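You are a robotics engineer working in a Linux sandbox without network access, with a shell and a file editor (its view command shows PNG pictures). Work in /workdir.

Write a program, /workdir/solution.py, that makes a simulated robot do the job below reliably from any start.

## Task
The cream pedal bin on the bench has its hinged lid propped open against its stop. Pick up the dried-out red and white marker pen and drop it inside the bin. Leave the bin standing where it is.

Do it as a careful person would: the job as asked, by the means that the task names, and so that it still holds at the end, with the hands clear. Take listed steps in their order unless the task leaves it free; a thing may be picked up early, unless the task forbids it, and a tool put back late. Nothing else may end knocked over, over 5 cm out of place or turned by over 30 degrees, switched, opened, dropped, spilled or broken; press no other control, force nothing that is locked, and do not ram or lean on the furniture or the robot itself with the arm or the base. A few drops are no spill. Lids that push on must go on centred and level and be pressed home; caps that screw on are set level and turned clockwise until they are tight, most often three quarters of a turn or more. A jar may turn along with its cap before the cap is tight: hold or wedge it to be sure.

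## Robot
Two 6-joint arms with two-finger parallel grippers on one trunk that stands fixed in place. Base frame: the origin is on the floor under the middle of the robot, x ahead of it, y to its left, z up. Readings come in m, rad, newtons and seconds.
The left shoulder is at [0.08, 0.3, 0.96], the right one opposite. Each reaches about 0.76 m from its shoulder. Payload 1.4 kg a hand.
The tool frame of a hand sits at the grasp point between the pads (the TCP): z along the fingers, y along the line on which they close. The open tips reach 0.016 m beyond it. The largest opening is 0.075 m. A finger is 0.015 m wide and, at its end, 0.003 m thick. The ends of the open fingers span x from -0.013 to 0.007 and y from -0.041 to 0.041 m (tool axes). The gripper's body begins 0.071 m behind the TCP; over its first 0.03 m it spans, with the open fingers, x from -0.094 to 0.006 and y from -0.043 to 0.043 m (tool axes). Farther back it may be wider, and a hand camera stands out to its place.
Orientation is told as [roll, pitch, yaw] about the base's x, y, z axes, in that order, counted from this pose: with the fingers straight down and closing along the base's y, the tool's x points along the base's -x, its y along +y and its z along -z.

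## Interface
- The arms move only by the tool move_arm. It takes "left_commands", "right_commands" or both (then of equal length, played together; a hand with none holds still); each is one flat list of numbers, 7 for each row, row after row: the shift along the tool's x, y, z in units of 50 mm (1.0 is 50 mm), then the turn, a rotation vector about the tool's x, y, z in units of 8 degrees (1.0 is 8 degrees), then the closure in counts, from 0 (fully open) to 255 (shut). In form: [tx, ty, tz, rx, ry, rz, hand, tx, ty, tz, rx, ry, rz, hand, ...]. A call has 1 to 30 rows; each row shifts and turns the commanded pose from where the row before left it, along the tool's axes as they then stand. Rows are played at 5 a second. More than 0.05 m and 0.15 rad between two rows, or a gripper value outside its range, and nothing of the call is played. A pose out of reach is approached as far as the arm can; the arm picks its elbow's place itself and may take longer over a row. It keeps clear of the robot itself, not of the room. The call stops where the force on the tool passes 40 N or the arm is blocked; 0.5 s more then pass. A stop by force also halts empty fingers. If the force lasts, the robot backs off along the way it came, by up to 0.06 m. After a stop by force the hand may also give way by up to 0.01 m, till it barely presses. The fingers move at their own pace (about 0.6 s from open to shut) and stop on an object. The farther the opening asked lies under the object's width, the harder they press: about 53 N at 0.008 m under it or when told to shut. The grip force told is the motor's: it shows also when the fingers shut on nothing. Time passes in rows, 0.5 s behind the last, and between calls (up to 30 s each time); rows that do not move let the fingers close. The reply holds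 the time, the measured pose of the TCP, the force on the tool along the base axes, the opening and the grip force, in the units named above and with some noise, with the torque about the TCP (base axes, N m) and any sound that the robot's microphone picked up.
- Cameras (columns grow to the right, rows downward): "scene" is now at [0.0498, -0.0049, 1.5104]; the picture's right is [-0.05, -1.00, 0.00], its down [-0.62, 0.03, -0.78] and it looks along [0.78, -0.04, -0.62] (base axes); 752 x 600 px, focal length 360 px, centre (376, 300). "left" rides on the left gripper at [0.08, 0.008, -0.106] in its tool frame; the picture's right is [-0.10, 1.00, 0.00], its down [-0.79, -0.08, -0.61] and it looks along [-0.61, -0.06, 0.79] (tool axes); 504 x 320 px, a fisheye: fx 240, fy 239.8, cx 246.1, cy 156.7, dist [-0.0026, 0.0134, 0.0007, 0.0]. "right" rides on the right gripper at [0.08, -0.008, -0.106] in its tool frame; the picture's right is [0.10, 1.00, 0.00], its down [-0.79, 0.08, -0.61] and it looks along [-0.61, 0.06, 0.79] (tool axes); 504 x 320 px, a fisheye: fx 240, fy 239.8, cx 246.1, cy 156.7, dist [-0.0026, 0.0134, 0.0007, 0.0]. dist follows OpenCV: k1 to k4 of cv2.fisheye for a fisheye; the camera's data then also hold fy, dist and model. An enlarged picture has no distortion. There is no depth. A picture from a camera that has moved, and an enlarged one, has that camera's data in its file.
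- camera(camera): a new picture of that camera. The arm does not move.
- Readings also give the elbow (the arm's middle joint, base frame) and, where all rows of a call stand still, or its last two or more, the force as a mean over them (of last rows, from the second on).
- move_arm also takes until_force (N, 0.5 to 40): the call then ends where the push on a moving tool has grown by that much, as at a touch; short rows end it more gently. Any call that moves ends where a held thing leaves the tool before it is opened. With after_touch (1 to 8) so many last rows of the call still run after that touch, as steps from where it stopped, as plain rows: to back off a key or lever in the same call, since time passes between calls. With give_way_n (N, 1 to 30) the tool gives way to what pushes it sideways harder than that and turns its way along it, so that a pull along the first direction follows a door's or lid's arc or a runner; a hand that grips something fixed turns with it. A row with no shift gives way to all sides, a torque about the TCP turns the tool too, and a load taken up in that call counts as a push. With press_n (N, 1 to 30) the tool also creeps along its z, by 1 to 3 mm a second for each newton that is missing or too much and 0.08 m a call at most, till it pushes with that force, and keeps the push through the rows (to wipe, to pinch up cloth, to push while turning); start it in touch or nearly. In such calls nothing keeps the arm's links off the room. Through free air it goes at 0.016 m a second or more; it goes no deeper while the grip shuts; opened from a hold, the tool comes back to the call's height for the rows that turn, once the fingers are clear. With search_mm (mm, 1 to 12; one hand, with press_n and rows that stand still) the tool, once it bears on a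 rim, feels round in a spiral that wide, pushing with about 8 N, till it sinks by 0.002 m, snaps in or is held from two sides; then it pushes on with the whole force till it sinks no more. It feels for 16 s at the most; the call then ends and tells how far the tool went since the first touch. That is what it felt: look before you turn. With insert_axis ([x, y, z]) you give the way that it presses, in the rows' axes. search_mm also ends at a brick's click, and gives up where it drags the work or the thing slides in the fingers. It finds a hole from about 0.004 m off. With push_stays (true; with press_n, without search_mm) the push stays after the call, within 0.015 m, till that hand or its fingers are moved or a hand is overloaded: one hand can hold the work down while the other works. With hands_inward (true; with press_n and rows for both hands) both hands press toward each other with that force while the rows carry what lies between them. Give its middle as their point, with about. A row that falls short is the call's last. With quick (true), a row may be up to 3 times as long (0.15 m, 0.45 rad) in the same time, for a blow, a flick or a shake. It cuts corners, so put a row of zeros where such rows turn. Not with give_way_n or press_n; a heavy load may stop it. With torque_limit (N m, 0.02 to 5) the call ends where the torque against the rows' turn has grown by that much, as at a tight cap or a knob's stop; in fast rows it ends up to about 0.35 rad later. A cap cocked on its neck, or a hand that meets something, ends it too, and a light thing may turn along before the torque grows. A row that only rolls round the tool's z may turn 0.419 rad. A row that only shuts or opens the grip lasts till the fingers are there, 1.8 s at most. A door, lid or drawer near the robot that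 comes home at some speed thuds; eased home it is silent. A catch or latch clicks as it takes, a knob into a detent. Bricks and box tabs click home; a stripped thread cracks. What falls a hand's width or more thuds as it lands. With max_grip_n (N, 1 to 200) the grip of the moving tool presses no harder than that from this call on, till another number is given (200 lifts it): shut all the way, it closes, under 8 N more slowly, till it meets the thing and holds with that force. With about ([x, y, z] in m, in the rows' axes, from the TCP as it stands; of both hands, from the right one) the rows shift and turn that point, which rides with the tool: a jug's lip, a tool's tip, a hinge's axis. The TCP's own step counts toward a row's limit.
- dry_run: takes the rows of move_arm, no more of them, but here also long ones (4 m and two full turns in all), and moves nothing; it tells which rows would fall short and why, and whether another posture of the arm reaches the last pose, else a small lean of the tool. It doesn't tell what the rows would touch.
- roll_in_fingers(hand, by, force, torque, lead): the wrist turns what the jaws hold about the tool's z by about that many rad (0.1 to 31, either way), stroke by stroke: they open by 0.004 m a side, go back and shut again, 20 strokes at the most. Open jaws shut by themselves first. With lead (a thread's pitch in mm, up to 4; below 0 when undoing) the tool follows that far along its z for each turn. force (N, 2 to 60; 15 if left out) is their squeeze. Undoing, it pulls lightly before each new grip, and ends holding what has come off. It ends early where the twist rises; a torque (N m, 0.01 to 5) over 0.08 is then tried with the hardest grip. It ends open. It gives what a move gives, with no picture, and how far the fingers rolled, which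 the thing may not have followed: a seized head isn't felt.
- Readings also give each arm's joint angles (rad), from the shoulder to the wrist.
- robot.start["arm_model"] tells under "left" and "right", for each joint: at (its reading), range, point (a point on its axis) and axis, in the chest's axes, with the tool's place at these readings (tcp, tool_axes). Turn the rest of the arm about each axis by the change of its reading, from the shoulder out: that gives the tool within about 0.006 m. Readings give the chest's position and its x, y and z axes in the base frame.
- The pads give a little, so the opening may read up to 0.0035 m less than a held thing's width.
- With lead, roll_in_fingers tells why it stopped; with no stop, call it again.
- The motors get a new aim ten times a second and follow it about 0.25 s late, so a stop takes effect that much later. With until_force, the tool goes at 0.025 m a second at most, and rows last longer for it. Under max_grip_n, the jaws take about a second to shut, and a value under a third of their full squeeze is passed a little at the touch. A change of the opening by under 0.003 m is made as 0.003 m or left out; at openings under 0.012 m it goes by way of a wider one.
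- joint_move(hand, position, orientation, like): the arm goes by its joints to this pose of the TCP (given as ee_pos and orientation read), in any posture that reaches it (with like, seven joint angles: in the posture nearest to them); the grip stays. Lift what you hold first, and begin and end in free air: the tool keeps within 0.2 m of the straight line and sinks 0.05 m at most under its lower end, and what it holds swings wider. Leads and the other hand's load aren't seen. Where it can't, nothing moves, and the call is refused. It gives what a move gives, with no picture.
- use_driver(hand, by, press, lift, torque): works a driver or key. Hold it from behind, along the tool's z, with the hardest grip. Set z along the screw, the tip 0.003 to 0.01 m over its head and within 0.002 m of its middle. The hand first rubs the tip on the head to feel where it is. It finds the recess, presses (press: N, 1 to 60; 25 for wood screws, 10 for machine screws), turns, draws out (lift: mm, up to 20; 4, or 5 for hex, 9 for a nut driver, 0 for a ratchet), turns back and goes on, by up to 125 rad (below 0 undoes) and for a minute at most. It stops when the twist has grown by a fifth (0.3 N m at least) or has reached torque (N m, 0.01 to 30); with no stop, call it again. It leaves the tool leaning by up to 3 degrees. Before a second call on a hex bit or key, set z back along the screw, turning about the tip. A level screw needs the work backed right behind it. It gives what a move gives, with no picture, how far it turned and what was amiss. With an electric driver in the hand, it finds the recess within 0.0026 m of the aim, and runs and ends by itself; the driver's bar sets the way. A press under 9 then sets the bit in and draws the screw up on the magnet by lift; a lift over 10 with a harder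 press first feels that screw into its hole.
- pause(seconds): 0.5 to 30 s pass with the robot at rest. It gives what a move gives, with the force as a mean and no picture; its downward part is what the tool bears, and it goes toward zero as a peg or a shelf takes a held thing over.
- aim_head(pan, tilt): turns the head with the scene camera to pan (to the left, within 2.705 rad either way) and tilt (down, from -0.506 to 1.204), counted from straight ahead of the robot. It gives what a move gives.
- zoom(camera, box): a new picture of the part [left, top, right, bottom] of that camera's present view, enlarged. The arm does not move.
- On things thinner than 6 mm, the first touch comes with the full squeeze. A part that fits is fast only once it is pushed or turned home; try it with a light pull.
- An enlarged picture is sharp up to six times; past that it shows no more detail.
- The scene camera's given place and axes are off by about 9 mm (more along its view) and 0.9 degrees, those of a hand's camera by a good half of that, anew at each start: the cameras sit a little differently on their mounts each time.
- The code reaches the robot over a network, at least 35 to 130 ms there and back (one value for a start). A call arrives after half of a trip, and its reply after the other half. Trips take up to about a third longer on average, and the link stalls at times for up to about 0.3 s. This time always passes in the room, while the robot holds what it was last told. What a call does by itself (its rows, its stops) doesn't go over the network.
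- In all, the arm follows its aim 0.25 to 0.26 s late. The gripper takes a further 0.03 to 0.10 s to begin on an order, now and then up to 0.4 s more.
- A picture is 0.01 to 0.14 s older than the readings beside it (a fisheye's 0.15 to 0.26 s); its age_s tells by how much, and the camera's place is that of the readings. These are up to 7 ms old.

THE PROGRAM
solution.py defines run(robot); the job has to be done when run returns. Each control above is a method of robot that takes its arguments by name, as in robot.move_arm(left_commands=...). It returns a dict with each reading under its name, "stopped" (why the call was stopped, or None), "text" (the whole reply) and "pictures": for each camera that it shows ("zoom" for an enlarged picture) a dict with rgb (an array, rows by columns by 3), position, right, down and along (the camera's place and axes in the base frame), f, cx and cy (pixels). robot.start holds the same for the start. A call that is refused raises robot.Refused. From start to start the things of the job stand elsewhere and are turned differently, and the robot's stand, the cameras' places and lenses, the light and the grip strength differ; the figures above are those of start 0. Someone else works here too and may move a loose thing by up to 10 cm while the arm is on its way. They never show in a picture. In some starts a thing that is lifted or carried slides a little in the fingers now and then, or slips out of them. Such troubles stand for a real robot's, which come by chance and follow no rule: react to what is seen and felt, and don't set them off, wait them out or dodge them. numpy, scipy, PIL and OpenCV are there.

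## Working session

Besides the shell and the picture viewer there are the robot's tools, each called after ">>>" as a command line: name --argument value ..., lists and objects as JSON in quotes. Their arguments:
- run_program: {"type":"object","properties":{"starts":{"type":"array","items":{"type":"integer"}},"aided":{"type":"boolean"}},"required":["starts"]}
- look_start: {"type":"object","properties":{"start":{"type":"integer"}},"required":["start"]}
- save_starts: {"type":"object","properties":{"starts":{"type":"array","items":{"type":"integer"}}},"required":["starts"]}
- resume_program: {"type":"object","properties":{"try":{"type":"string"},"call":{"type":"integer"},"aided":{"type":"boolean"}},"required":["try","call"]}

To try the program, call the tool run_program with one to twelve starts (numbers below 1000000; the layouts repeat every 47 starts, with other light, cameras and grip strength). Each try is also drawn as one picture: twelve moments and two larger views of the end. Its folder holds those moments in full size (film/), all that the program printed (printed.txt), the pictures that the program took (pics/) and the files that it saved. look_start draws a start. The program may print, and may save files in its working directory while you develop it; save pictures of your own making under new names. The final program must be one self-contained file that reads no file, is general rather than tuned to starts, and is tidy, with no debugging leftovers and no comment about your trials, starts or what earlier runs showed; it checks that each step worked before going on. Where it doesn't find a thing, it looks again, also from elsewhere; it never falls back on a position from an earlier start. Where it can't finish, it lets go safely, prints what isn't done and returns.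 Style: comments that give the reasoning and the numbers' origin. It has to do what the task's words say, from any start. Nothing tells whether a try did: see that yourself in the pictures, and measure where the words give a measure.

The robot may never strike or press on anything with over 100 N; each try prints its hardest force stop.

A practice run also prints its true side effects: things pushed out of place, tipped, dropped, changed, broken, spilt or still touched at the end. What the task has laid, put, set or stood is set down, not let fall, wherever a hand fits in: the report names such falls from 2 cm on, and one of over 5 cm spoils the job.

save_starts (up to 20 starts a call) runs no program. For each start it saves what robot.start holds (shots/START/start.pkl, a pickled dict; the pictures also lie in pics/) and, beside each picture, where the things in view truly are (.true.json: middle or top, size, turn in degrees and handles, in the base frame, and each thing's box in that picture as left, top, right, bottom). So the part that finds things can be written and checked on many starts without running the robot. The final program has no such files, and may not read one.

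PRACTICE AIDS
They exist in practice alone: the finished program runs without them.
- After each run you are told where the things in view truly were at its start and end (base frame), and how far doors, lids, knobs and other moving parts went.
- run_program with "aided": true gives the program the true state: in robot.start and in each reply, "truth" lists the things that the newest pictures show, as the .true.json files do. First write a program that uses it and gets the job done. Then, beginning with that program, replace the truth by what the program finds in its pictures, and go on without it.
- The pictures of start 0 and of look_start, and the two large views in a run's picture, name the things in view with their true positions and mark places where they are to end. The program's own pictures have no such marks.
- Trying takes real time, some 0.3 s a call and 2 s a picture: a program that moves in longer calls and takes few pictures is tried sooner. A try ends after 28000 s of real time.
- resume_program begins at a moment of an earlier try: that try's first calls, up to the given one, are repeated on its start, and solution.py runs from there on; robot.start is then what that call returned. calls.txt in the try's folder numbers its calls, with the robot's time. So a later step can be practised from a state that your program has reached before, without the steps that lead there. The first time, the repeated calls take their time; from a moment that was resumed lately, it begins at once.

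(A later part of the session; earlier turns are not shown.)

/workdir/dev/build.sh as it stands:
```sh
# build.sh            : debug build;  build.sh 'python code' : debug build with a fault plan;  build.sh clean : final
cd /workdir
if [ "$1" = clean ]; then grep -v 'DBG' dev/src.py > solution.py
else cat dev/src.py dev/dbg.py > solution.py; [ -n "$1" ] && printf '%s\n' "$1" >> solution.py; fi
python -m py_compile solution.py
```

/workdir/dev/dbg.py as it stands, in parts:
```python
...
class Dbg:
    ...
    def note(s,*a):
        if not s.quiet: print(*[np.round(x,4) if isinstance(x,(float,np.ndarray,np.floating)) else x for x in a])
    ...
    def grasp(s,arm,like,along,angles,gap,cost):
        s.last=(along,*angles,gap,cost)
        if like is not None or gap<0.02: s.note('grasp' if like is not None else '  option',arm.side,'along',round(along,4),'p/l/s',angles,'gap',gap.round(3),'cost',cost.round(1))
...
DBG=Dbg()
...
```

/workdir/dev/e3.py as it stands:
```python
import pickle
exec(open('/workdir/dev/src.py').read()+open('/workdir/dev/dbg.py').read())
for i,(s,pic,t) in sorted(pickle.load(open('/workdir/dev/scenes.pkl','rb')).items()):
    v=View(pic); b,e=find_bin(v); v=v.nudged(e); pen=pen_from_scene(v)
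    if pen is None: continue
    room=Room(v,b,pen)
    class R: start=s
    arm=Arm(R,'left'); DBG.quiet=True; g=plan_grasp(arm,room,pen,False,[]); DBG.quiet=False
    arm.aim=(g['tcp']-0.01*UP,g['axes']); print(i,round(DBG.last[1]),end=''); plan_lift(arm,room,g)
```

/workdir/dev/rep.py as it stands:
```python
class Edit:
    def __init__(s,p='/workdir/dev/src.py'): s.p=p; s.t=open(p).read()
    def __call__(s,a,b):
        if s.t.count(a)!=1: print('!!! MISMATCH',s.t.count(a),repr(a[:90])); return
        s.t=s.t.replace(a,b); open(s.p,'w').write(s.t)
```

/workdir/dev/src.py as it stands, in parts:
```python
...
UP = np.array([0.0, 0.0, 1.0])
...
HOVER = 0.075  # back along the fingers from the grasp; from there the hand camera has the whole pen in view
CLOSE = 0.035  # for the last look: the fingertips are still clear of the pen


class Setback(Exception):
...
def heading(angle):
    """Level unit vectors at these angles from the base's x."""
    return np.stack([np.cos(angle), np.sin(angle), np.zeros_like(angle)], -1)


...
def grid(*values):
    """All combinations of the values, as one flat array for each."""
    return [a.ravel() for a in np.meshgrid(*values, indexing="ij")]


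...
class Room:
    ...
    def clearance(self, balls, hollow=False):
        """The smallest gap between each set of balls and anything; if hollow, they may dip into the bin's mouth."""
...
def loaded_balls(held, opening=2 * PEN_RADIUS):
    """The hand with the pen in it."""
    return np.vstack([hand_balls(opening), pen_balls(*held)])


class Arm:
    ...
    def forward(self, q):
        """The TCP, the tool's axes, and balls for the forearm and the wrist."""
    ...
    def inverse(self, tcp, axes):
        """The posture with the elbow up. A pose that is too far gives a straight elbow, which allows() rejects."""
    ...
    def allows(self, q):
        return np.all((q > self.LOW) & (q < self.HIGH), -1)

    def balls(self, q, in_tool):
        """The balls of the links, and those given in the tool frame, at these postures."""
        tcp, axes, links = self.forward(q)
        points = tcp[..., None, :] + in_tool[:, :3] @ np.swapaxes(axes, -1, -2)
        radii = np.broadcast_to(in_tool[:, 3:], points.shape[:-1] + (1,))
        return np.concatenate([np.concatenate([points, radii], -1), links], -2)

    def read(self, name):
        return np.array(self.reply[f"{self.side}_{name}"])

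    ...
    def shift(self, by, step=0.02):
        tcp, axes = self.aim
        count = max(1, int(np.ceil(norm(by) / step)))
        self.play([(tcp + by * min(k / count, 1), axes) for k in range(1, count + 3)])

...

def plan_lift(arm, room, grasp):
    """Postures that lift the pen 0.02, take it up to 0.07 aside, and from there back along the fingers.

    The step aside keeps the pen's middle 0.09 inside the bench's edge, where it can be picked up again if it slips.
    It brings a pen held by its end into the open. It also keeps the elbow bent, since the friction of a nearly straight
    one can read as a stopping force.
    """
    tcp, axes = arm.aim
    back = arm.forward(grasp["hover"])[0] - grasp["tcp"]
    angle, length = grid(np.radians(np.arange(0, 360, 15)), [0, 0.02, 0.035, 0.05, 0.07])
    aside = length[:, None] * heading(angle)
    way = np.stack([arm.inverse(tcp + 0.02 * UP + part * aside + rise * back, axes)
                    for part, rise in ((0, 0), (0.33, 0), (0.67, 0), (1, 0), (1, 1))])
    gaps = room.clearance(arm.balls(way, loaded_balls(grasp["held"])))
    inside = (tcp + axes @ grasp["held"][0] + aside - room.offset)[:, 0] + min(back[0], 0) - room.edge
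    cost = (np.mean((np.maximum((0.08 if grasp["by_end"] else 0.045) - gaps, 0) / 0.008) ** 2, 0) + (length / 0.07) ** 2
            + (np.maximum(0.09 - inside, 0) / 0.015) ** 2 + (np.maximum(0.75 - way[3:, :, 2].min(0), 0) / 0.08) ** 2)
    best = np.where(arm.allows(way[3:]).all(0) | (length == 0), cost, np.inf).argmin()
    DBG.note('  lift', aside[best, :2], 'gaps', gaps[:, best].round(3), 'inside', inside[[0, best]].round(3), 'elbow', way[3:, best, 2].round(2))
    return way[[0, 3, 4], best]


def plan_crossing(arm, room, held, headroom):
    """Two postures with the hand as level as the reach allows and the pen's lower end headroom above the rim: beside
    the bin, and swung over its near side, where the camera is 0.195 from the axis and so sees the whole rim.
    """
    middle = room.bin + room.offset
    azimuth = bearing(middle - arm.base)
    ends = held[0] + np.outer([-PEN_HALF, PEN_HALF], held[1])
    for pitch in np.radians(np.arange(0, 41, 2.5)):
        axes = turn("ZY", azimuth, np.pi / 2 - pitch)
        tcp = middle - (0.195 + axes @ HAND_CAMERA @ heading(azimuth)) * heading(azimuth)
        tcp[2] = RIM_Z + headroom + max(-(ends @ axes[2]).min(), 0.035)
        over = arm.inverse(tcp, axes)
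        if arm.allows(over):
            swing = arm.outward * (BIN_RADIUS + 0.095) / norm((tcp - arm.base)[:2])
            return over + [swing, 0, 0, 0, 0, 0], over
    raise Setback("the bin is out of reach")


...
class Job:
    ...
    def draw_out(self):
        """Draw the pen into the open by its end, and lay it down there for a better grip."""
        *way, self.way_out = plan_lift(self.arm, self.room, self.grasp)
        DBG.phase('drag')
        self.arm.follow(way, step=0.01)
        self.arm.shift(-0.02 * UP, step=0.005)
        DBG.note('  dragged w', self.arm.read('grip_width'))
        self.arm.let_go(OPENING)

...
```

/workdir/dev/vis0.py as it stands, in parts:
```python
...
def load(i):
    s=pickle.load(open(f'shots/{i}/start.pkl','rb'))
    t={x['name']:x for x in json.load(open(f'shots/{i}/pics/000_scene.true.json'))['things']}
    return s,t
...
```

```bash
cd /workdir && python - <<'E'
import sys; sys.path.insert(0,'/workdir/dev')
from rep import Edit
rep=Edit()
rep('gaps = room.clearance(arm.balls(way, loaded_balls(grasp["held"])))','gaps = np.array([room.clearance(arm.balls(q, loaded_balls(grasp["held"]))) for q in way])')
E
python dev/e3.py
```

```text
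0 20  lift [-0.01   -0.0173] gaps [0.04  0.046 0.052 0.058 0.081] inside [0.097 0.087] elbow [0.81 0.79]
1 0  lift [0.02 0.  ] gaps [0.053 0.047 0.041 0.036 0.055] inside [0.048 0.068] elbow [1.29 1.  ]
2 5  lift [0.    0.035] gaps [0.041 0.054 0.049 0.045 0.069] inside [0.067 0.067] elbow [1.01 0.72]
3 0  lift [0.   0.02] gaps [0.045 0.045 0.04  0.037 0.073] inside [0.056 0.056] elbow [0.91 0.7 ]
4 -5  lift [0.0181 0.0676] gaps [0.042 0.059 0.064 0.041 0.044] inside [0.034 0.052] elbow [1.28 0.98]
5 30  lift [0.0052 0.0193] gaps [0.013 0.018 0.023 0.028 0.051] inside [0.091 0.097] elbow [0.7  0.84]
6 20  lift [-0.0193 -0.0052] gaps [0.051 0.05  0.05  0.048 0.07 ] inside [0.113 0.094] elbow [1.   0.85]
7 0  lift [0.01   0.0173] gaps [0.039 0.046 0.053 0.055 0.063] inside [0.094 0.104] elbow [1.14 0.86]
8 10  lift [-0.0091  0.0338] gaps [0.053 0.053 0.054 0.053 0.063] inside [0.07  0.061] elbow [0.91 0.69]
9 0  lift [0.0091 0.0338] gaps [0.047 0.053 0.045 0.033 0.052] inside [0.055 0.064] elbow [1.04 0.75]
10 0  lift [0.01   0.0173] gaps [0.062 0.056 0.049 0.042 0.069] inside [0.044 0.054] elbow [1.28 0.99]
11 -20  lift [-0.0173 -0.01  ] gaps [0.039 0.042 0.045 0.048 0.056] inside [0.08  0.063] elbow [0.83 0.74]
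12 0  lift [0. 0.] gaps [0.039 0.039 0.039 0.039 0.055] inside [0.06 0.06] elbow [1.05 0.8 ]
13 25  lift [0.0091 0.0338] gaps [0.046 0.057 0.069 0.08  0.094] inside [0.074 0.083] elbow [0.7  0.79]
15 10  lift [0. 0.] gaps [0.047 0.047 0.047 0.047 0.055] inside [0.099 0.099] elbow [1.11 0.91]
16 10  lift [0.0129 0.0483] gaps [0.051 0.068 0.08  0.064 0.087] inside [0.058 0.071] elbow [0.93 0.64]
17 15  lift [0.   0.02] gaps [0.041 0.047 0.05  0.049 0.073] inside [0.07 0.07] elbow [0.97 0.68]
18 15  lift [0.   0.05] gaps [0.087 0.072 0.057 0.043 0.061] inside [0.049 0.049] elbow [0.89 0.69]
19 0  lift [0. 0.] gaps [0.035 0.035 0.035 0.035 0.041] inside [0.027 0.027] elbow [1.25 0.94]
20 -15  lift [-0.0247 -0.0247] gaps [0.024 0.027 0.029 0.034 0.034] inside [0.114 0.089] elbow [0.87 0.68]
21 5  lift [0.   0.02] gaps [0.039 0.039 0.034 0.03  0.073] inside [0.064 0.064] elbow [0.98 0.73]
22 25  lift [0.0354 0.0354] gaps [0.023 0.033 0.045 0.057 0.077] inside [0.053 0.088] elbow [1.08 1.08]
25 5  lift [-0.01    0.0173] gaps [0.028 0.027 0.028 0.03  0.046] inside [0.063 0.053] elbow [0.9  0.69]
27 25  lift [0.0247 0.0247] gaps [0.033 0.041 0.049 0.058 0.081] inside [0.065 0.089] elbow [1.41 1.43]
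31 5  lift [-0.0173 -0.01  ] gaps [0.043 0.048 0.051 0.054 0.057] inside [0.104 0.087] elbow [0.76 0.8 ]
32 25  lift [-0.0141 -0.0141] gaps [0.048 0.05  0.053 0.056 0.078] inside [0.092 0.078] elbow [0.81 0.73]
35 10  lift [-0.0091 -0.0338] gaps [0.021 0.033 0.044 0.053 0.068] inside [0.087 0.078] elbow [0.71 0.72]
```

```bash
cd /workdir && python - <<'E'
p='dev/src.py'; s=open(p).read()
i=s.index('def plan_lift('); j=s.index('def plan_crossing(')
s=s[:i]+'''def plan_lift(arm, room, grasp):
    """Three postures: the pen just off the bench, up to 0.07 aside, and from there back along the fingers.

    The step aside should bring the pen's middle 0.09 inside the bench's edge, where it can be picked up again if it
    slips, and keep the elbow bent, as the friction of a nearly straight one can read as a stopping force. A pen held
    by its end is taken well clear of everything and left there, so the hand then goes back all the way.
    """
    tcp, axes = arm.aim
    ample, share = (0.08, 1) if grasp["by_end"] else (0.04, 0.75)
    back = share * (arm.forward(grasp["hover"])[0] - grasp["tcp"])
    angle, length = grid(np.radians(np.arange(0, 360, 15)), [0, 0.02, 0.035, 0.05, 0.07])
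    aside = length[:, None] * heading(angle)
    way = [arm.inverse(tcp + part * aside + OFF_BENCH * UP, axes) for part in (0, 0.33, 0.67, 1)]
    way = np.array(way + [arm.inverse(tcp + aside + back, axes)])
    gaps = np.array([room.clearance(arm.balls(q, loaded_balls(grasp["held"]))) for q in way])
    inside = (tcp + axes @ grasp["held"][0] + aside - room.offset)[:, 0] + min(back[0], 0) - room.edge
    cost = (np.mean((np.maximum(ample - gaps, 0) / 0.008) ** 2, 0) + (np.maximum(0.09 - inside, 0) / 0.015) ** 2
            + (np.maximum(0.7 - way[3:, :, 2].min(0), 0) / 0.08) ** 2 + (length / 0.06) ** 2)
    best = np.where(arm.allows(way[3:]).all(0) | (length == 0), cost, np.inf).argmin()
    DBG.note('  lift', aside[best, :2].round(3), 'gaps', gaps[:, best].round(3), 'inside', inside[[0, best]].round(3), 'elbow', way[3:, best, 2].round(2))
    return way[[0, 3, 4], best]


'''+s[j:]
s=s.replace('self.arm.shift(-0.02 * UP, step=0.005)','self.arm.shift(-OFF_BENCH * UP, step=0.005)')
s=s.replace('''the fingertips are still clear of the pen
''','''the fingertips are still clear of the pen
OFF_BENCH = 0.02  # from a grasp, whose aim is some 0.01 under the bench, to where the fingertips are free of it
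''')
open(p,'w').write(s)
E
python dev/e3.py
```

```text
0 20  lift [0. 0.] gaps [0.04  0.04  0.04  0.04  0.051] inside [0.104 0.104] elbow [0.7  0.84]
1 0  lift [ 0.03  -0.018] gaps [0.053 0.045 0.037 0.032 0.05 ] inside [0.048 0.078] elbow [1.21 1.08]
2 5  lift [0.014 0.014] gaps [0.041 0.046 0.049 0.043 0.058] inside [0.069 0.084] elbow [0.79 0.69]
3 0  lift [0.014 0.014] gaps [0.045 0.044 0.038 0.033 0.062] inside [0.06  0.074] elbow [0.71 0.68]
4 -5  lift [0.049 0.049] gaps [0.042 0.047 0.047 0.05  0.052] inside [0.034 0.084] elbow [0.99 0.82]
5 30  lift [0.005 0.019] gaps [0.013 0.018 0.023 0.028 0.041] inside [0.1   0.105] elbow [0.7  0.92]
6 20  lift [0. 0.] gaps [0.051 0.051 0.051 0.051 0.061] inside [0.119 0.119] elbow [0.8  0.82]
7 0  lift [0. 0.] gaps [0.039 0.039 0.039 0.039 0.048] inside [0.094 0.094] elbow [1.16 1.07]
8 10  lift [0.005 0.019] gaps [0.053 0.049 0.046 0.044 0.057] inside [0.074 0.079] elbow [0.7  0.67]
9 0  lift [0.025 0.025] gaps [0.047 0.048 0.049 0.04  0.039] inside [0.057 0.082] elbow [0.86 0.75]
10 0  lift [ 0.043 -0.025] gaps [0.062 0.063 0.064 0.061 0.061] inside [0.044 0.088] elbow [0.94 0.77]
11 -20  lift [0. 0.] gaps [0.039 0.039 0.039 0.039 0.048] inside [0.087 0.087] elbow [0.65 0.73]
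12 0  lift [ 0.017 -0.01 ] gaps [0.039 0.038 0.038 0.034 0.044] inside [0.063 0.08 ] elbow [0.84 0.76]
13 25  lift [0.005 0.019] gaps [0.046 0.052 0.059 0.065 0.076] inside [0.082 0.088] elbow [0.7  0.89]
15 10  lift [0. 0.] gaps [0.047 0.047 0.047 0.047 0.053] inside [0.103 0.103] elbow [1.11 1.07]
16 10  lift [0.025 0.043] gaps [0.051 0.066 0.079 0.065 0.07 ] inside [0.06  0.085] elbow [0.78 0.69]
17 15  lift [0.014 0.014] gaps [0.041 0.044 0.042 0.036 0.056] inside [0.072 0.086] elbow [0.8  0.72]
18 15  lift [0.013 0.048] gaps [0.087 0.072 0.057 0.043 0.049] inside [0.054 0.067] elbow [0.72 0.72]
19 0  lift [ 0.03  -0.018] gaps [0.035 0.03  0.027 0.028 0.029] inside [0.027 0.057] elbow [0.96 0.79]
20 -15  lift [-0.01  -0.017] gaps [0.024 0.028 0.03  0.033 0.04 ] inside [0.119 0.109] elbow [0.73 0.73]
21 5  lift [0.017 0.01 ] gaps [0.039 0.04  0.037 0.035 0.056] inside [0.067 0.084] elbow [0.75 0.67]
22 25  lift [0.025 0.025] gaps [0.023 0.03  0.038 0.046 0.062] inside [0.059 0.084] elbow [1.12 1.21]
25 5  lift [0. 0.] gaps [0.028 0.028 0.028 0.028 0.038] inside [0.067 0.067] elbow [0.75 0.73]
27 25  lift [0.017 0.01 ] gaps [0.033 0.036 0.039 0.042 0.06 ] inside [0.072 0.09 ] elbow [1.4  1.49]
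31 5  lift [-0.02  0.  ] gaps [0.043 0.045 0.044 0.044 0.04 ] inside [0.112 0.092] elbow [0.84 0.97]
32 25  lift [-0.01  -0.017] gaps [0.048 0.052 0.056 0.06  0.07 ] inside [0.099 0.089] elbow [0.74 0.83]
35 10  lift [-0.009 -0.034] gaps [0.021 0.033 0.044 0.053 0.059] inside [0.094 0.085] elbow [0.71 0.85]
```

```bash
cd /workdir && sh dev/build.sh "KIND='other'
$(cat dev/stage.py)"
```

```text
(no output)
```

>>> run_program --starts '[7,15,27,39,41]' --aided true

```text
start 7: the program ran to its end; ended at 113 s after 60 calls; force stops 0; side effects: none; picture: runs/033_start7/film.png
truly, at the start (base frame, m): marker pen middle [0.462, 0.076, 0.869], turned 7.0 degrees; pedal bin middle [0.521, -0.125, 1.032], turned -90.0 degrees; rubber stamp middle [0.481, 0.295, 0.899], turned -90.0 degrees; pedal middle [0.371, -0.125, 0.899], turned to -0.0 degrees (shut 0.0, open 6.0); cash drawer middle [0.517, 0.12, 0.749], slid to 0.0 (shut 0.0, open 0.27); butter cracker box middle [0.678, 0.357, 0.966], turned 84.0 degrees; chicken cracker box middle [0.674, 0.155, 0.927], turned 95.0 degrees; flap middle [0.674, 0.155, 0.994], turned to -0.0 degrees (shut 0.0, open 170.0); flap middle [0.678, 0.357, 1.072], turned to -0.0 degrees (shut 0.0, open 170.0); graham cracker box middle [0.768, 0.327, 0.955], turned 94.0 degrees; saltine cracker box middle [0.716, 0.509, 0.983], turned -89.0 degrees; flap middle [0.768, 0.327, 1.05], turned to -0.0 degrees (shut 0.0, open 170.0); coin middle [0.67, -0.11, 0.861], turned 60.0 degrees; left bench cupboard door middle [0.399, -0.341, 0.486], turned to 0.0 degrees (shut 0.0, open 108.0); stock card middle [0.725, -0.36, 0.86], turned -93.0 degrees; top bench drawer unit drawer middle [0.608, 0.64,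 0.736], slid to 0.0 (shut 0.0, open 0.495)
truly, at the end (base frame, m): marker pen middle [0.553, -0.152, 0.894], turned -43.0 degrees; pedal bin middle [0.521, -0.125, 1.032], turned -90.0 degrees; pedal middle [0.371, -0.125, 0.899], turned to -0.0 degrees (shut 0.0, open 6.0); rubber stamp middle [0.488, 0.287, 0.899], turned -97.0 degrees; saltine cracker box middle [0.716, 0.509, 0.983], turned -89.0 degrees; left bench cupboard door middle [0.399, -0.341, 0.486], turned to 0.0 degrees (shut 0.0, open 108.0); top bench drawer unit drawer middle [0.608, 0.64, 0.736], slid to 0.0 (shut 0.0, open 0.495); butter cracker box middle [0.678, 0.357, 0.966], turned 84.0 degrees; flap middle [0.678, 0.357, 1.072], turned to -0.0 degrees (shut 0.0, open 170.0); stock card middle [0.725, -0.36, 0.86], turned -93.0 degrees
truly, parts that move: pedal turns from 0 (shut) to 6 (open) degrees: -0 at the start, -0 to -0 on the way, -0 at the end; cash drawer slides from 0 (shut) to 270 (open) mm: 0 at the start, 0 to 0 on the way, 0 at the end; flap turns from 0 (shut) to 170 (open) degrees: -0 at the start, -0 to -0 on the way, -0 at the end; flap turns from 0 (shut) to 170 (open) degrees: -0 at the start, -0 to -0 on the way, -0 at the end; flap turns from 0 (shut) to 170 (open) degrees: -0 at the start, -0 to -0 on the way, -0 at the end; left bench cupboard door turns from 0 (shut) to 108 (open) degrees: 0 at the start, 0 to 0 on the way, 0 at the end; top bench drawer unit drawer slides from 0 (shut) to 495 (open) mm: 0 at the start, 0 to 0 on the way, 0 at the end; flap turns from 0 (shut) to 170 (open) degrees: -0 at the start, -0 to -0 on the way, -0 at the end
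stage the pen is no longer where it was seen
STAGED at call 22 [0.529, 0.344, 0.87] 16.0 bin [0.521, -0.125] gap 0.322 aimed 0.0095
survey [-1.  3.] pen [0.535  0.3493] [6. 5.]
  option left along 0.055 p/l/s [ 20. -33.   0.] gap 0.014 cost 14.5
grasp left along 0.055 p/l/s [ 20. -33.   0.] gap 0.014 cost 14.4
  bench 0 4.0 pressed [-9.  0. 14.] F 2.9
  lift [-0.018  0.068] gaps [-0.003  0.018  0.042  0.05   0.116] inside [0.061 0.042] elbow [0.88 1.38]
  dragged w 0.0165
survey [-1.  3.] pen [0.5187 0.4112] [7. 5.]
grasp left along -0.03 p/l/s [10. -3.  0.] gap 0.037 cost 0.2
  bench 0 0.2 pressed [ 2.  2. 10.] F 5.7
  lift [0. 0.] gaps [0.051 0.051 0.051 0.051 0.061] inside [0.138 0.138] elbow [1.24 1.18]
  rim 0.045 52 [-8. -6. 21.]
drop D 0.625 margin 0.061 gap 0.033 above 0.059 roll/pitch [  0. -10.]
  DROP true r,z 0.035 1.264 true-est [-3. -3. -8.]
   104.0 ['heard: thud']
The pen is in the bin.

start 15: the program ran to its end; ended at 91 s after 50 calls; force stops 0; side effects: none; picture: runs/033_start15/film.png
truly, at the start (base frame, m): marker pen middle [0.527, 0.135, 0.869], turned 0.0 degrees; pedal bin middle [0.571, -0.075, 1.032], turned -90.0 degrees; rubber stamp middle [0.531, 0.345, 0.899], turned -90.0 degrees; pedal middle [0.421, -0.075, 0.899], turned to -0.0 degrees (shut 0.0, open 6.0); cash drawer middle [0.567, 0.17, 0.749], slid to 0.0 (shut 0.0, open 0.27); chicken cracker box middle [0.724, 0.205, 0.927], turned 95.0 degrees; butter cracker box middle [0.728, 0.407, 0.966], turned 84.0 degrees; flap middle [0.724, 0.205, 0.994], turned to -0.0 degrees (shut 0.0, open 170.0); stock card middle [0.775, -0.31, 0.86], turned -93.0 degrees; flap middle [0.728, 0.407, 1.072], turned to -0.0 degrees (shut 0.0, open 170.0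); left bench cupboard door middle [0.449, -0.291, 0.486], turned to 0.0 degrees (shut 0.0, open 108.0); bench scale tare button middle [0.714, -0.555, 0.879], slid to -0.0 (shut 0.0, open 0.002); graham cracker box middle [0.818, 0.377, 0.955], turned 94.0 degrees
truly, at the end (base frame, m): marker pen middle [0.615, -0.09, 0.892], turned -38.0 degrees; pedal bin middle [0.571, -0.075, 1.032], turned -90.0 degrees; pedal middle [0.421, -0.075, 0.899], turned to -0.0 degrees (shut 0.0, open 6.0); rubber stamp middle [0.531, 0.345, 0.899], turned -90.0 degrees; stock card middle [0.775, -0.31, 0.86], turned -93.0 degrees; left bench cupboard door middle [0.449, -0.291, 0.486], turned to 0.0 degrees (shut 0.0, open 108.0); bench scale tare button middle [0.714, -0.555, 0.879], slid to -0.0 (shut 0.0, open 0.002)
truly, parts that move: pedal turns from 0 (shut) to 6 (open) degrees: -0 at the start, -0 to -0 on the way, -0 at the end; cash drawer slides from 0 (shut) to 270 (open) mm: 0 at the start, 0 to 0 on the way, 0 at the end; flap turns from 0 (shut) to 170 (open) degrees: -0 at the start, -0 to -0 on the way, -0 at the end; flap turns from 0 (shut) to 170 (open) degrees: -0 at the start, -0 to -0 on the way, -0 at the end; left bench cupboard door turns from 0 (shut) to 108 (open) degrees: 0 at the start, 0 to 0 on the way, 0 at the end; bench scale tare button slides from 0 (shut) to 2 (open) mm: -0 at the start, -0 to -0 on the way, -0 at the end; flap turns from 0 (shut) to 170 (open) degrees: -0 at the start, -0 to -0 on the way, -0 at the end; flap turns from 0 (shut) to 170 (open) degrees: -0 at the start, -0 to -0 on the way, -0 at the end
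STAGED at call 20 [0.663, 0.205, 0.869] -66.0 bin [0.571, -0.075] gap 0.1169 aimed 0.0055
survey [ 0. 12.] pen [0.6676 0.2212] [ 5. 16.]
  option left along -0.03 p/l/s [20. 21.  0.] gap 0.005 cost 11.0
  option left along -0.055 p/l/s [10. 24.  0.] gap 0.011 cost 12.8
grasp left along -0.03 p/l/s [20. 21.  0.] gap 0.006 cost 11.0
  bench 3 -7.7 pressed [ 1.  1. 17.] F 6.9
  lift [-0.035 -0.061] gaps [0.005 0.002 0.012 0.022 0.012] inside [0.226 0.191] elbow [1.04 1.19]
  rim 0.025 42 [ 15.   7. -15.]
drop D 0.643 margin 0.06 gap 0.033 above 0.055 roll/pitch [  0. -10.]
  DROP true r,z 0.026 1.263 true-est [-2. -6. -5.]
   81.9 ['heard: thud']
The pen is in the bin.

start 27: the program ran to its end; ended at 88 s after 53 calls; force stops 0; side effects: none; picture: runs/033_start27/film.png
truly, at the start (base frame, m): marker pen middle [0.512, 0.01, 0.869], turned -2.0 degrees; pedal bin middle [0.543, -0.166, 1.032], turned -98.0 degrees; rubber stamp middle [0.531, 0.245, 0.899], turned -90.0 degrees; pedal middle [0.394, -0.145, 0.899], turned to -0.0 degrees (shut 0.0, open 6.0); cash drawer middle [0.567, 0.07, 0.749], slid to 0.0 (shut 0.0, open 0.27); butter cracker box middle [0.728, 0.307, 0.966], turned 84.0 degrees; flap middle [0.728, 0.307, 1.072], turned to -0.0 degrees (shut 0.0, open 170.0); chicken cracker box middle [0.724, 0.105, 0.927], turned 95.0 degrees; flap middle [0.724, 0.105, 0.994], turned to -0.0 degrees (shut 0.0, open 170.0); saltine cracker box middle [0.766, 0.459, 0.983], turned -89.0 degrees; top bench drawer unit drawer middle [0.658, 0.59, 0.736], slid to 0.0 (shut 0.0, open 0.495); graham cracker box middle [0.818, 0.277, 0.955], turned 94.0 degrees; ink pad lid middle [0.733, -0.275, 0.876], turned to -0.0 degrees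 (shut 0.0, open 180.0); ink pad middle [0.734, -0.275, 0.865], turned -90.0 degrees; left bench cupboard door middle [0.449, -0.391, 0.486], turned to 0.0 degrees (shut 0.0, open 108.0); coin middle [0.72, -0.16, 0.861], turned 60.0 degrees
truly, at the end (base frame, m): pedal bin middle [0.543, -0.166, 1.032], turned -98.0 degrees; pedal middle [0.394, -0.145, 0.899], turned to -0.0 degrees (shut 0.0, open 6.0); rubber stamp middle [0.531, 0.245, 0.899], turned -90.0 degrees; left bench cupboard door middle [0.449, -0.391, 0.486], turned to 0.0 degrees (shut 0.0, open 108.0)
truly, parts that move: pedal turns from 0 (shut) to 6 (open) degrees: -0 at the start, -0 to -0 on the way, -0 at the end; cash drawer slides from 0 (shut) to 270 (open) mm: 0 at the start, 0 to 0 on the way, 0 at the end; flap turns from 0 (shut) to 170 (open) degrees: -0 at the start, -0 to -0 on the way, -0 at the end; flap turns from 0 (shut) to 170 (open) degrees: -0 at the start, -0 to -0 on the way, -0 at the end; top bench drawer unit drawer slides from 0 (shut) to 495 (open) mm: 0 at the start, 0 to 0 on the way, 0 at the end; ink pad lid turns from 0 (shut) to 180 (open) degrees: -0 at the start, -0 to -0 on the way, -0 at the end; left bench cupboard door turns from 0 (shut) to 108 (open) degrees: 0 at the start, 0 to 0 on the way, 0 at the end; flap turns from 0 (shut) to 170 (open) degrees: -0 at the start, -0 to -0 on the way, -0 at the end
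STAGED at call 19 [0.639, 0.386, 0.869] 35.0 bin [0.543, -0.166] gap 0.3829 aimed 0.0057
  lookout [-0.3    -0.1024  1.7425  1.0515  0.      0.    ] True 0.1358
  seen 24 [0.6386 0.3922] [-0.  6.]
grasp left along -0.03 p/l/s [ 25. -18.   0.] gap 0.033 cost 2.5
  bench 2 -4.9 pressed [ 2.  3. 15.] F 5.0
  lift [-0.048  0.013] gaps [0.008 0.024 0.039 0.055 0.078] inside [0.203 0.155] elbow [1.44 1.53]
  rim 0.025 44 [ 20.   7. -11.]
drop D 0.675 margin 0.058 gap 0.031 above 0.053 roll/pitch [ 0.  -7.5]
  DROP true r,z 0.022 1.257 true-est [ 0. -1. -8.]
   77.8 ['heard: thud']
The pen is in the bin.

start 39: the program ran to its end; ended at 69 s after 42 calls; force stops 0; side effects: none; picture: runs/033_start39/film.png
truly, at the start (base frame, m): marker pen middle [0.476, 0.12, 0.869], turned -16.0 degrees; pedal bin middle [0.534, -0.114, 1.032], turned -85.0 degrees; rubber stamp middle [0.531, 0.345, 0.899], turned -90.0 degrees; pedal middle [0.384, -0.126, 0.899], turned to -0.0 degrees (shut 0.0, open 6.0); cash drawer middle [0.567, 0.17, 0.749], slid to 0.0 (shut 0.0, open 0.27); chicken cracker box middle [0.724, 0.205, 0.927], turned 95.0 degrees; butter cracker box middle [0.728, 0.407, 0.966], turned 84.0 degrees; flap middle [0.724, 0.205, 0.994], turned to -0.0 degrees (shut 0.0, open 170.0); ink pad lid middle [0.733, -0.175, 0.876], turned to -0.0 degrees (shut 0.0, open 180.0); ink pad middle [0.734, -0.175, 0.865], turned -90.0 degrees; stock card middle [0.775, -0.31, 0.86], turned -93.0 degrees; flap middle [0.728, 0.407, 1.072], turned to -0.0 degrees (shut 0.0, open 170.0); coin middle [0.72, -0.06, 0.861], turned 60.0 degrees; left bench cupboard door middle [0.449, -0.291, 0.486], turned to 0.0 degrees (shut 0.0, open 108.0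); bench scale tare button middle [0.714, -0.555, 0.879], slid to -0.0 (shut 0.0, open 0.002); coin middle [0.755, -0.085, 0.861], turned 110.0 degrees
truly, at the end (base frame, m): marker pen middle [0.556, -0.135, 0.892], turned -42.0 degrees; pedal bin middle [0.534, -0.114, 1.032], turned -85.0 degrees; pedal middle [0.384, -0.126, 0.899], turned to -0.0 degrees (shut 0.0, open 6.0); rubber stamp middle [0.531, 0.345, 0.899], turned -90.0 degrees; stock card middle [0.775, -0.31, 0.86], turned -93.0 degrees; left bench cupboard door middle [0.449, -0.291, 0.486], turned to 0.0 degrees (shut 0.0, open 108.0); bench scale tare button middle [0.714, -0.555, 0.879], slid to -0.0 (shut 0.0, open 0.002); butter cracker box middle [0.728, 0.407, 0.966], turned 84.0 degrees
truly, parts that move: pedal turns from 0 (shut) to 6 (open) degrees: -0 at the start, -0 to -0 on the way, -0 at the end; cash drawer slides from 0 (shut) to 270 (open) mm: 0 at the start, 0 to 0 on the way, 0 at the end; flap turns from 0 (shut) to 170 (open) degrees: -0 at the start, -0 to -0 on the way, -0 at the end; ink pad lid turns from 0 (shut) to 180 (open) degrees: -0 at the start, -0 to -0 on the way, -0 at the end; flap turns from 0 (shut) to 170 (open) degrees: -0 at the start, -0 to -0 on the way, -0 at the end; left bench cupboard door turns from 0 (shut) to 108 (open) degrees: 0 at the start, 0 to 0 on the way, 0 at the end; bench scale tare button slides from 0 (shut) to 2 (open) mm: -0 at the start, -0 to -0 on the way, -0 at the end; flap turns from 0 (shut) to 170 (open) degrees: -0 at the start, -0 to -0 on the way, -0 at the end
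stage the arm was stopped (stopped in row 8 (left hand): the held thing left the tool; the commanded pose is now the measured one)
STAGED at call 14 [0.426, 0.128, 0.868] -16.0 bin [0.534, -0.114] gap 0.0955 aimed 0.0122
survey [ 2. -2.] pen [0.4301 0.1269] [ 4. -1.]
grasp left along -0.03 p/l/s [5. 0. 0.] gap 0.054 cost 0.1
  bench 0 -0.6 pressed [ 2. -1.  9.] F 5.3
  lift [0.07 0.  ] gaps [0.053 0.051 0.051 0.054 0.055] inside [0.004 0.074] elbow [1.07 0.97]
  rim 0.025 33 [ 7.  1. -1.]
drop D 0.633 margin 0.064 gap 0.033 above 0.064 roll/pitch [  0. -10.]
  DROP true r,z 0.034 1.266 true-est [ -0.  -1. -10.]
   58.6 ['heard: thud']
The pen is in the bin.

start 41: the program ran to its end; ended at 83 s after 47 calls; force stops 0; side effects: none; picture: runs/033_start41/film.png
truly, at the start (base frame, m): marker pen middle [0.549, 0.096, 0.869], turned -49.0 degrees; pedal bin middle [0.621, -0.175, 1.032], turned -90.0 degrees; pedal middle [0.471, -0.175, 0.899], turned to -0.0 degrees (shut 0.0, open 6.0); rubber stamp middle [0.581, 0.245, 0.899], turned -90.0 degrees; cash drawer middle [0.617, 0.07, 0.749], slid to 0.0 (shut 0.0, open 0.27); butter cracker box middle [0.778, 0.307, 0.966], turned 84.0 degrees; flap middle [0.778, 0.307, 1.072], turned to -0.0 degrees (shut 0.0, open 170.0); left bench cupboard door middle [0.499, -0.391, 0.486], turned to 0.0 degrees (shut 0.0, open 108.0); chicken cracker box middle [0.774, 0.105, 0.927], turned 95.0 degrees; flap middle [0.774, 0.105, 0.994], turned to -0.0 degrees (shut 0.0, open 170.0); stock card middle [0.825, -0.41, 0.86], turned -93.0 degrees; top bench drawer unit drawer middle [0.708, 0.59, 0.736], slid to 0.0 (shut 0.0, open 0.495)
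truly, at the end (base frame, m): marker pen middle [0.634, -0.168, 0.893], turned -34.0 degrees; pedal bin middle [0.621, -0.175, 1.032], turned -90.0 degrees; pedal middle [0.471, -0.175, 0.899], turned to -0.0 degrees (shut 0.0, open 6.0); left bench cupboard door middle [0.499, -0.391, 0.486], turned to 0.0 degrees (shut 0.0, open 108.0); rubber stamp middle [0.581, 0.245, 0.899], turned -90.0 degrees; stock card middle [0.825, -0.41, 0.86], turned -93.0 degrees; cash drawer middle [0.617, 0.07, 0.749], slid to 0.0 (shut 0.0, open 0.27)
truly, parts that move: pedal turns from 0 (shut) to 6 (open) degrees: -0 at the start, -0 to -0 on the way, -0 at the end; cash drawer slides from 0 (shut) to 270 (open) mm: 0 at the start, 0 to 0 on the way, 0 at the end; flap turns from 0 (shut) to 170 (open) degrees: -0 at the start, -0 to -0 on the way, -0 at the end; left bench cupboard door turns from 0 (shut) to 108 (open) degrees: 0 at the start, 0 to 0 on the way, 0 at the end; flap turns from 0 (shut) to 170 (open) degrees: -0 at the start, -0 to -0 on the way, -0 at the end; top bench drawer unit drawer slides from 0 (shut) to 495 (open) mm: 0 at the start, 0 to 0 on the way, 0 at the end; flap turns from 0 (shut) to 170 (open) degrees: -0 at the start, -0 to -0 on the way, -0 at the end; flap turns from 0 (shut) to 170 (open) degrees: -0 at the start, -0 to -0 on the way, -0 at the end
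STAGED at call 19 [0.575, 0.369, 0.869] -62.0 bin [0.621, -0.175] gap 0.3526 aimed 0.013
survey [6. 3.] pen [0.5784 0.3724] [3. 3.]
grasp left along -0.03 p/l/s [10.  9.  0.] gap 0.054 cost 1.0
  bench 1 -0.0 pressed [ 0.  2. 15.] F 6.7
  lift [-0.009  0.034] gaps [0.019 0.03  0.041 0.051 0.068] inside [0.099 0.09 ] elbow [0.97 0.92]
  rim 0.025 39 [-11.   4.  -3.]
drop D 0.721 margin 0.057 gap 0.031 above 0.087 roll/pitch [0.  2.5]
  DROP true r,z 0.067 1.287 true-est [-14.   4. -19.]
   73.8 ['heard: thud']
The pen is in the bin.
```

```bash
cd /workdir && python - <<'E'
import pickle
for d in ('033_start7','033_start15'):
  last={}
  for i,(n,k,r) in enumerate(pickle.load(open(f'runs/{d}/log.pkl','rb'))):
    for t in r.get('truth') or []:
        if t['name'] in('rubber stamp','chicken cracker box'):
            v=(t['centre'],t['yaw'])
            if last.get(t['name'],(None,))[0]!=v: print(d,i,t['name'],v,'last seen unchanged at',last.get(t['name'],(0,None))[1])
            last[t['name']]=(v,i)
E
```

```text
033_start7 0 rubber stamp ([0.481, 0.295, 0.899], -90.0) last seen unchanged at None
033_start7 0 chicken cracker box ([0.674, 0.155, 0.927], 95.0) last seen unchanged at None
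033_start7 17 rubber stamp ([0.488, 0.288, 0.899], -97.0) last seen unchanged at 16
033_start7 31 rubber stamp ([0.488, 0.287, 0.899], -97.0) last seen unchanged at 30
033_start15 0 rubber stamp ([0.531, 0.345, 0.899], -90.0) last seen unchanged at None
033_start15 0 chicken cracker box ([0.724, 0.205, 0.927], 95.0) last seen unchanged at None
033_start15 31 chicken cracker box ([0.725, 0.205, 0.927], 96.0) last seen unchanged at 30
```

```bash
cd /workdir && sh dev/build.sh "
def plan(s):
    s.fault=('drag','stop',0.6); todo=[('lift','slip',0.5)]
    ph=s.phase
    def phase(name):
        ph(name)
        if s.fault is None and todo: s.fault=todo.pop(0)
    s.phase=phase
DBG.plan=plan
DBG.held=lambda *a:None"
```

```text
(no output)
```

>>> resume_program --try "028_start40" --call 10 --aided true

```text
start 40: the program ran to its end; ended at 171 s after 75 calls; force stops 0; side effects: none; picture: runs/034_start40/film.png
truly, at the start (base frame, m): marker pen middle [0.517, 0.083, 0.869], turned 26.0 degrees; pedal bin middle [0.6, -0.116, 1.032], turned -86.0 degrees; pedal middle [0.45, -0.126, 0.899], turned to -0.0 degrees (shut 0.0, open 6.0); rubber stamp middle [0.581, 0.295, 0.899], turned -90.0 degrees; cash drawer middle [0.617, 0.12, 0.749], slid to 0.0 (shut 0.0, open 0.27); butter cracker box middle [0.778, 0.357, 0.966], turned 84.0 degrees; chicken cracker box middle [0.774, 0.155, 0.927], turned 95.0 degrees; left bench cupboard door middle [0.499, -0.341, 0.486], turned to 0.0 degrees (shut 0.0, open 108.0); flap middle [0.774, 0.155, 0.994], turned to -0.0 degrees (shut 0.0, open 170.0); flap middle [0.778, 0.357, 1.072], turned to -0.0 degrees (shut 0.0, open 170.0); stock card middle [0.825, -0.36, 0.86], turned -93.0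 degrees
truly, at the end (base frame, m): marker pen middle [0.651, -0.117, 0.893], turned -32.0 degrees; pedal bin middle [0.6, -0.116, 1.032], turned -86.0 degrees; pedal middle [0.45, -0.126, 0.899], turned to -0.0 degrees (shut 0.0, open 6.0); rubber stamp middle [0.581, 0.295, 0.899], turned -90.0 degrees; left bench cupboard door middle [0.499, -0.341, 0.486], turned to 0.0 degrees (shut 0.0, open 108.0); stock card middle [0.825, -0.36, 0.86], turned -93.0 degrees
truly, parts that move: pedal turns from 0 (shut) to 6 (open) degrees: -0 at the start, -0 to -0 on the way, -0 at the end; cash drawer slides from 0 (shut) to 270 (open) mm: 0 at the start, 0 to 0 on the way, 0 at the end; left bench cupboard door turns from 0 (shut) to 108 (open) degrees: 0 at the start, 0 to 0 on the way, 0 at the end; flap turns from 0 (shut) to 170 (open) degrees: -0 at the start, -0 to -0 on the way, -0 at the end; flap turns from 0 (shut) to 170 (open) degrees: -0 at the start, -0 to -0 on the way, -0 at the end; flap turns from 0 (shut) to 170 (open) degrees: -0 at the start, -0 to -0 on the way, -0 at the end; pedal bin lid turns from 0 (shut) to 94 (open) degrees: 94 at the start, 94 to 94 on the way, 94 at the end; flap turns from 0 (shut) to 170 (open) degrees: -0 at the start, -0 to -0 on the way, -0 at the end
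survey [-2.  2.] pen [0.5591 0.0306] [1. 2.]
  option left along -0.03 p/l/s [ 35. -21. -10.] gap -0.005 cost 17.6
grasp left along 0.055 p/l/s [ 10. -33.   0.] gap 0.022 cost 11.7
  bench 0 -0.3 pressed [-16.  -2.  10.] F 6.5
  lift [0.013 0.048] gaps [0.013 0.027 0.04  0.042 0.043] inside [0.001 0.014] elbow [0.71 1.39]
  INJECT stop row 6
  t 39.9 pos [0.6009 0.0698 0.8838] err [ -8.6 -23.1  -7.4] [ 0.9 -0.3  0.3] F [-9.7  2.5 -1.5] w 0.0165 injected stop 
Starting afresh: the arm was stopped (injected stop).
  before realign [ 5.2    -1.4288 -2.9653]
  realign [ 2.9     0.5712 -2.4653] None
survey [-2.  2.] pen [0.5685 0.0219] [2. 2.]
  option left along 0.055 p/l/s [ 10. -33.   0.] gap 0.012 cost 15.8
grasp left along 0.055 p/l/s [ 10. -33.   0.] gap 0.013 cost 15.3
  bench 0 1.2 pressed [ 0. -1. 11.] F 3.5
  lift [0.   0.07] gaps [0.002 0.024 0.043 0.042 0.049] inside [0.011 0.011] elbow [0.74 1.4 ]
  dragged w 0.0168
survey [-2.  2.] pen [0.5721 0.0826] [1. 3.]
grasp left along -0.03 p/l/s [ 10. -12.   0.] gap 0.036 cost 1.1
  bench 1 0.4 pressed [ 2.  3. 15.] F 7.2
  lift [0.005 0.019] gaps [0.035 0.042 0.049 0.057 0.065] inside [0.096 0.101] elbow [0.73 0.75]
  INJECT slip row 4
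  t 110.3 pos [0.536  0.0792 0.8818] err [ 10.8 -10.1 -37. ] [-0.3  0.3 -0.2] F [-0.3 -1.6  0. ] w 0.0154 injected slip 
Starting afresh: the arm was stopped (injected slip).
  before realign [1.6    0.7712 2.3347]
  realign [ 1.2     0.1712 -2.0653] None
survey [-2.  2.] pen [0.5717 0.0793] [1. 2.]
grasp left along -0.03 p/l/s [ 15. -15.   0.] gap 0.036 cost 1.5
  bench 0 0.5 pressed [ 3.  2. 10.] F 2.8
  lift [0. 0.] gaps [0.037 0.037 0.037 0.037 0.047] inside [0.09 0.09] elbow [0.99 1.05]
  rim 0.025 67 [ 9. 11. -9.]
drop D 0.681 margin 0.064 gap 0.031 above 0.062 roll/pitch [ 0.  -7.5]
  DROP true r,z 0.027 1.259 true-est [  0.  -4. -15.]
   161.6 ['heard: thud']
The pen is in the bin.
```

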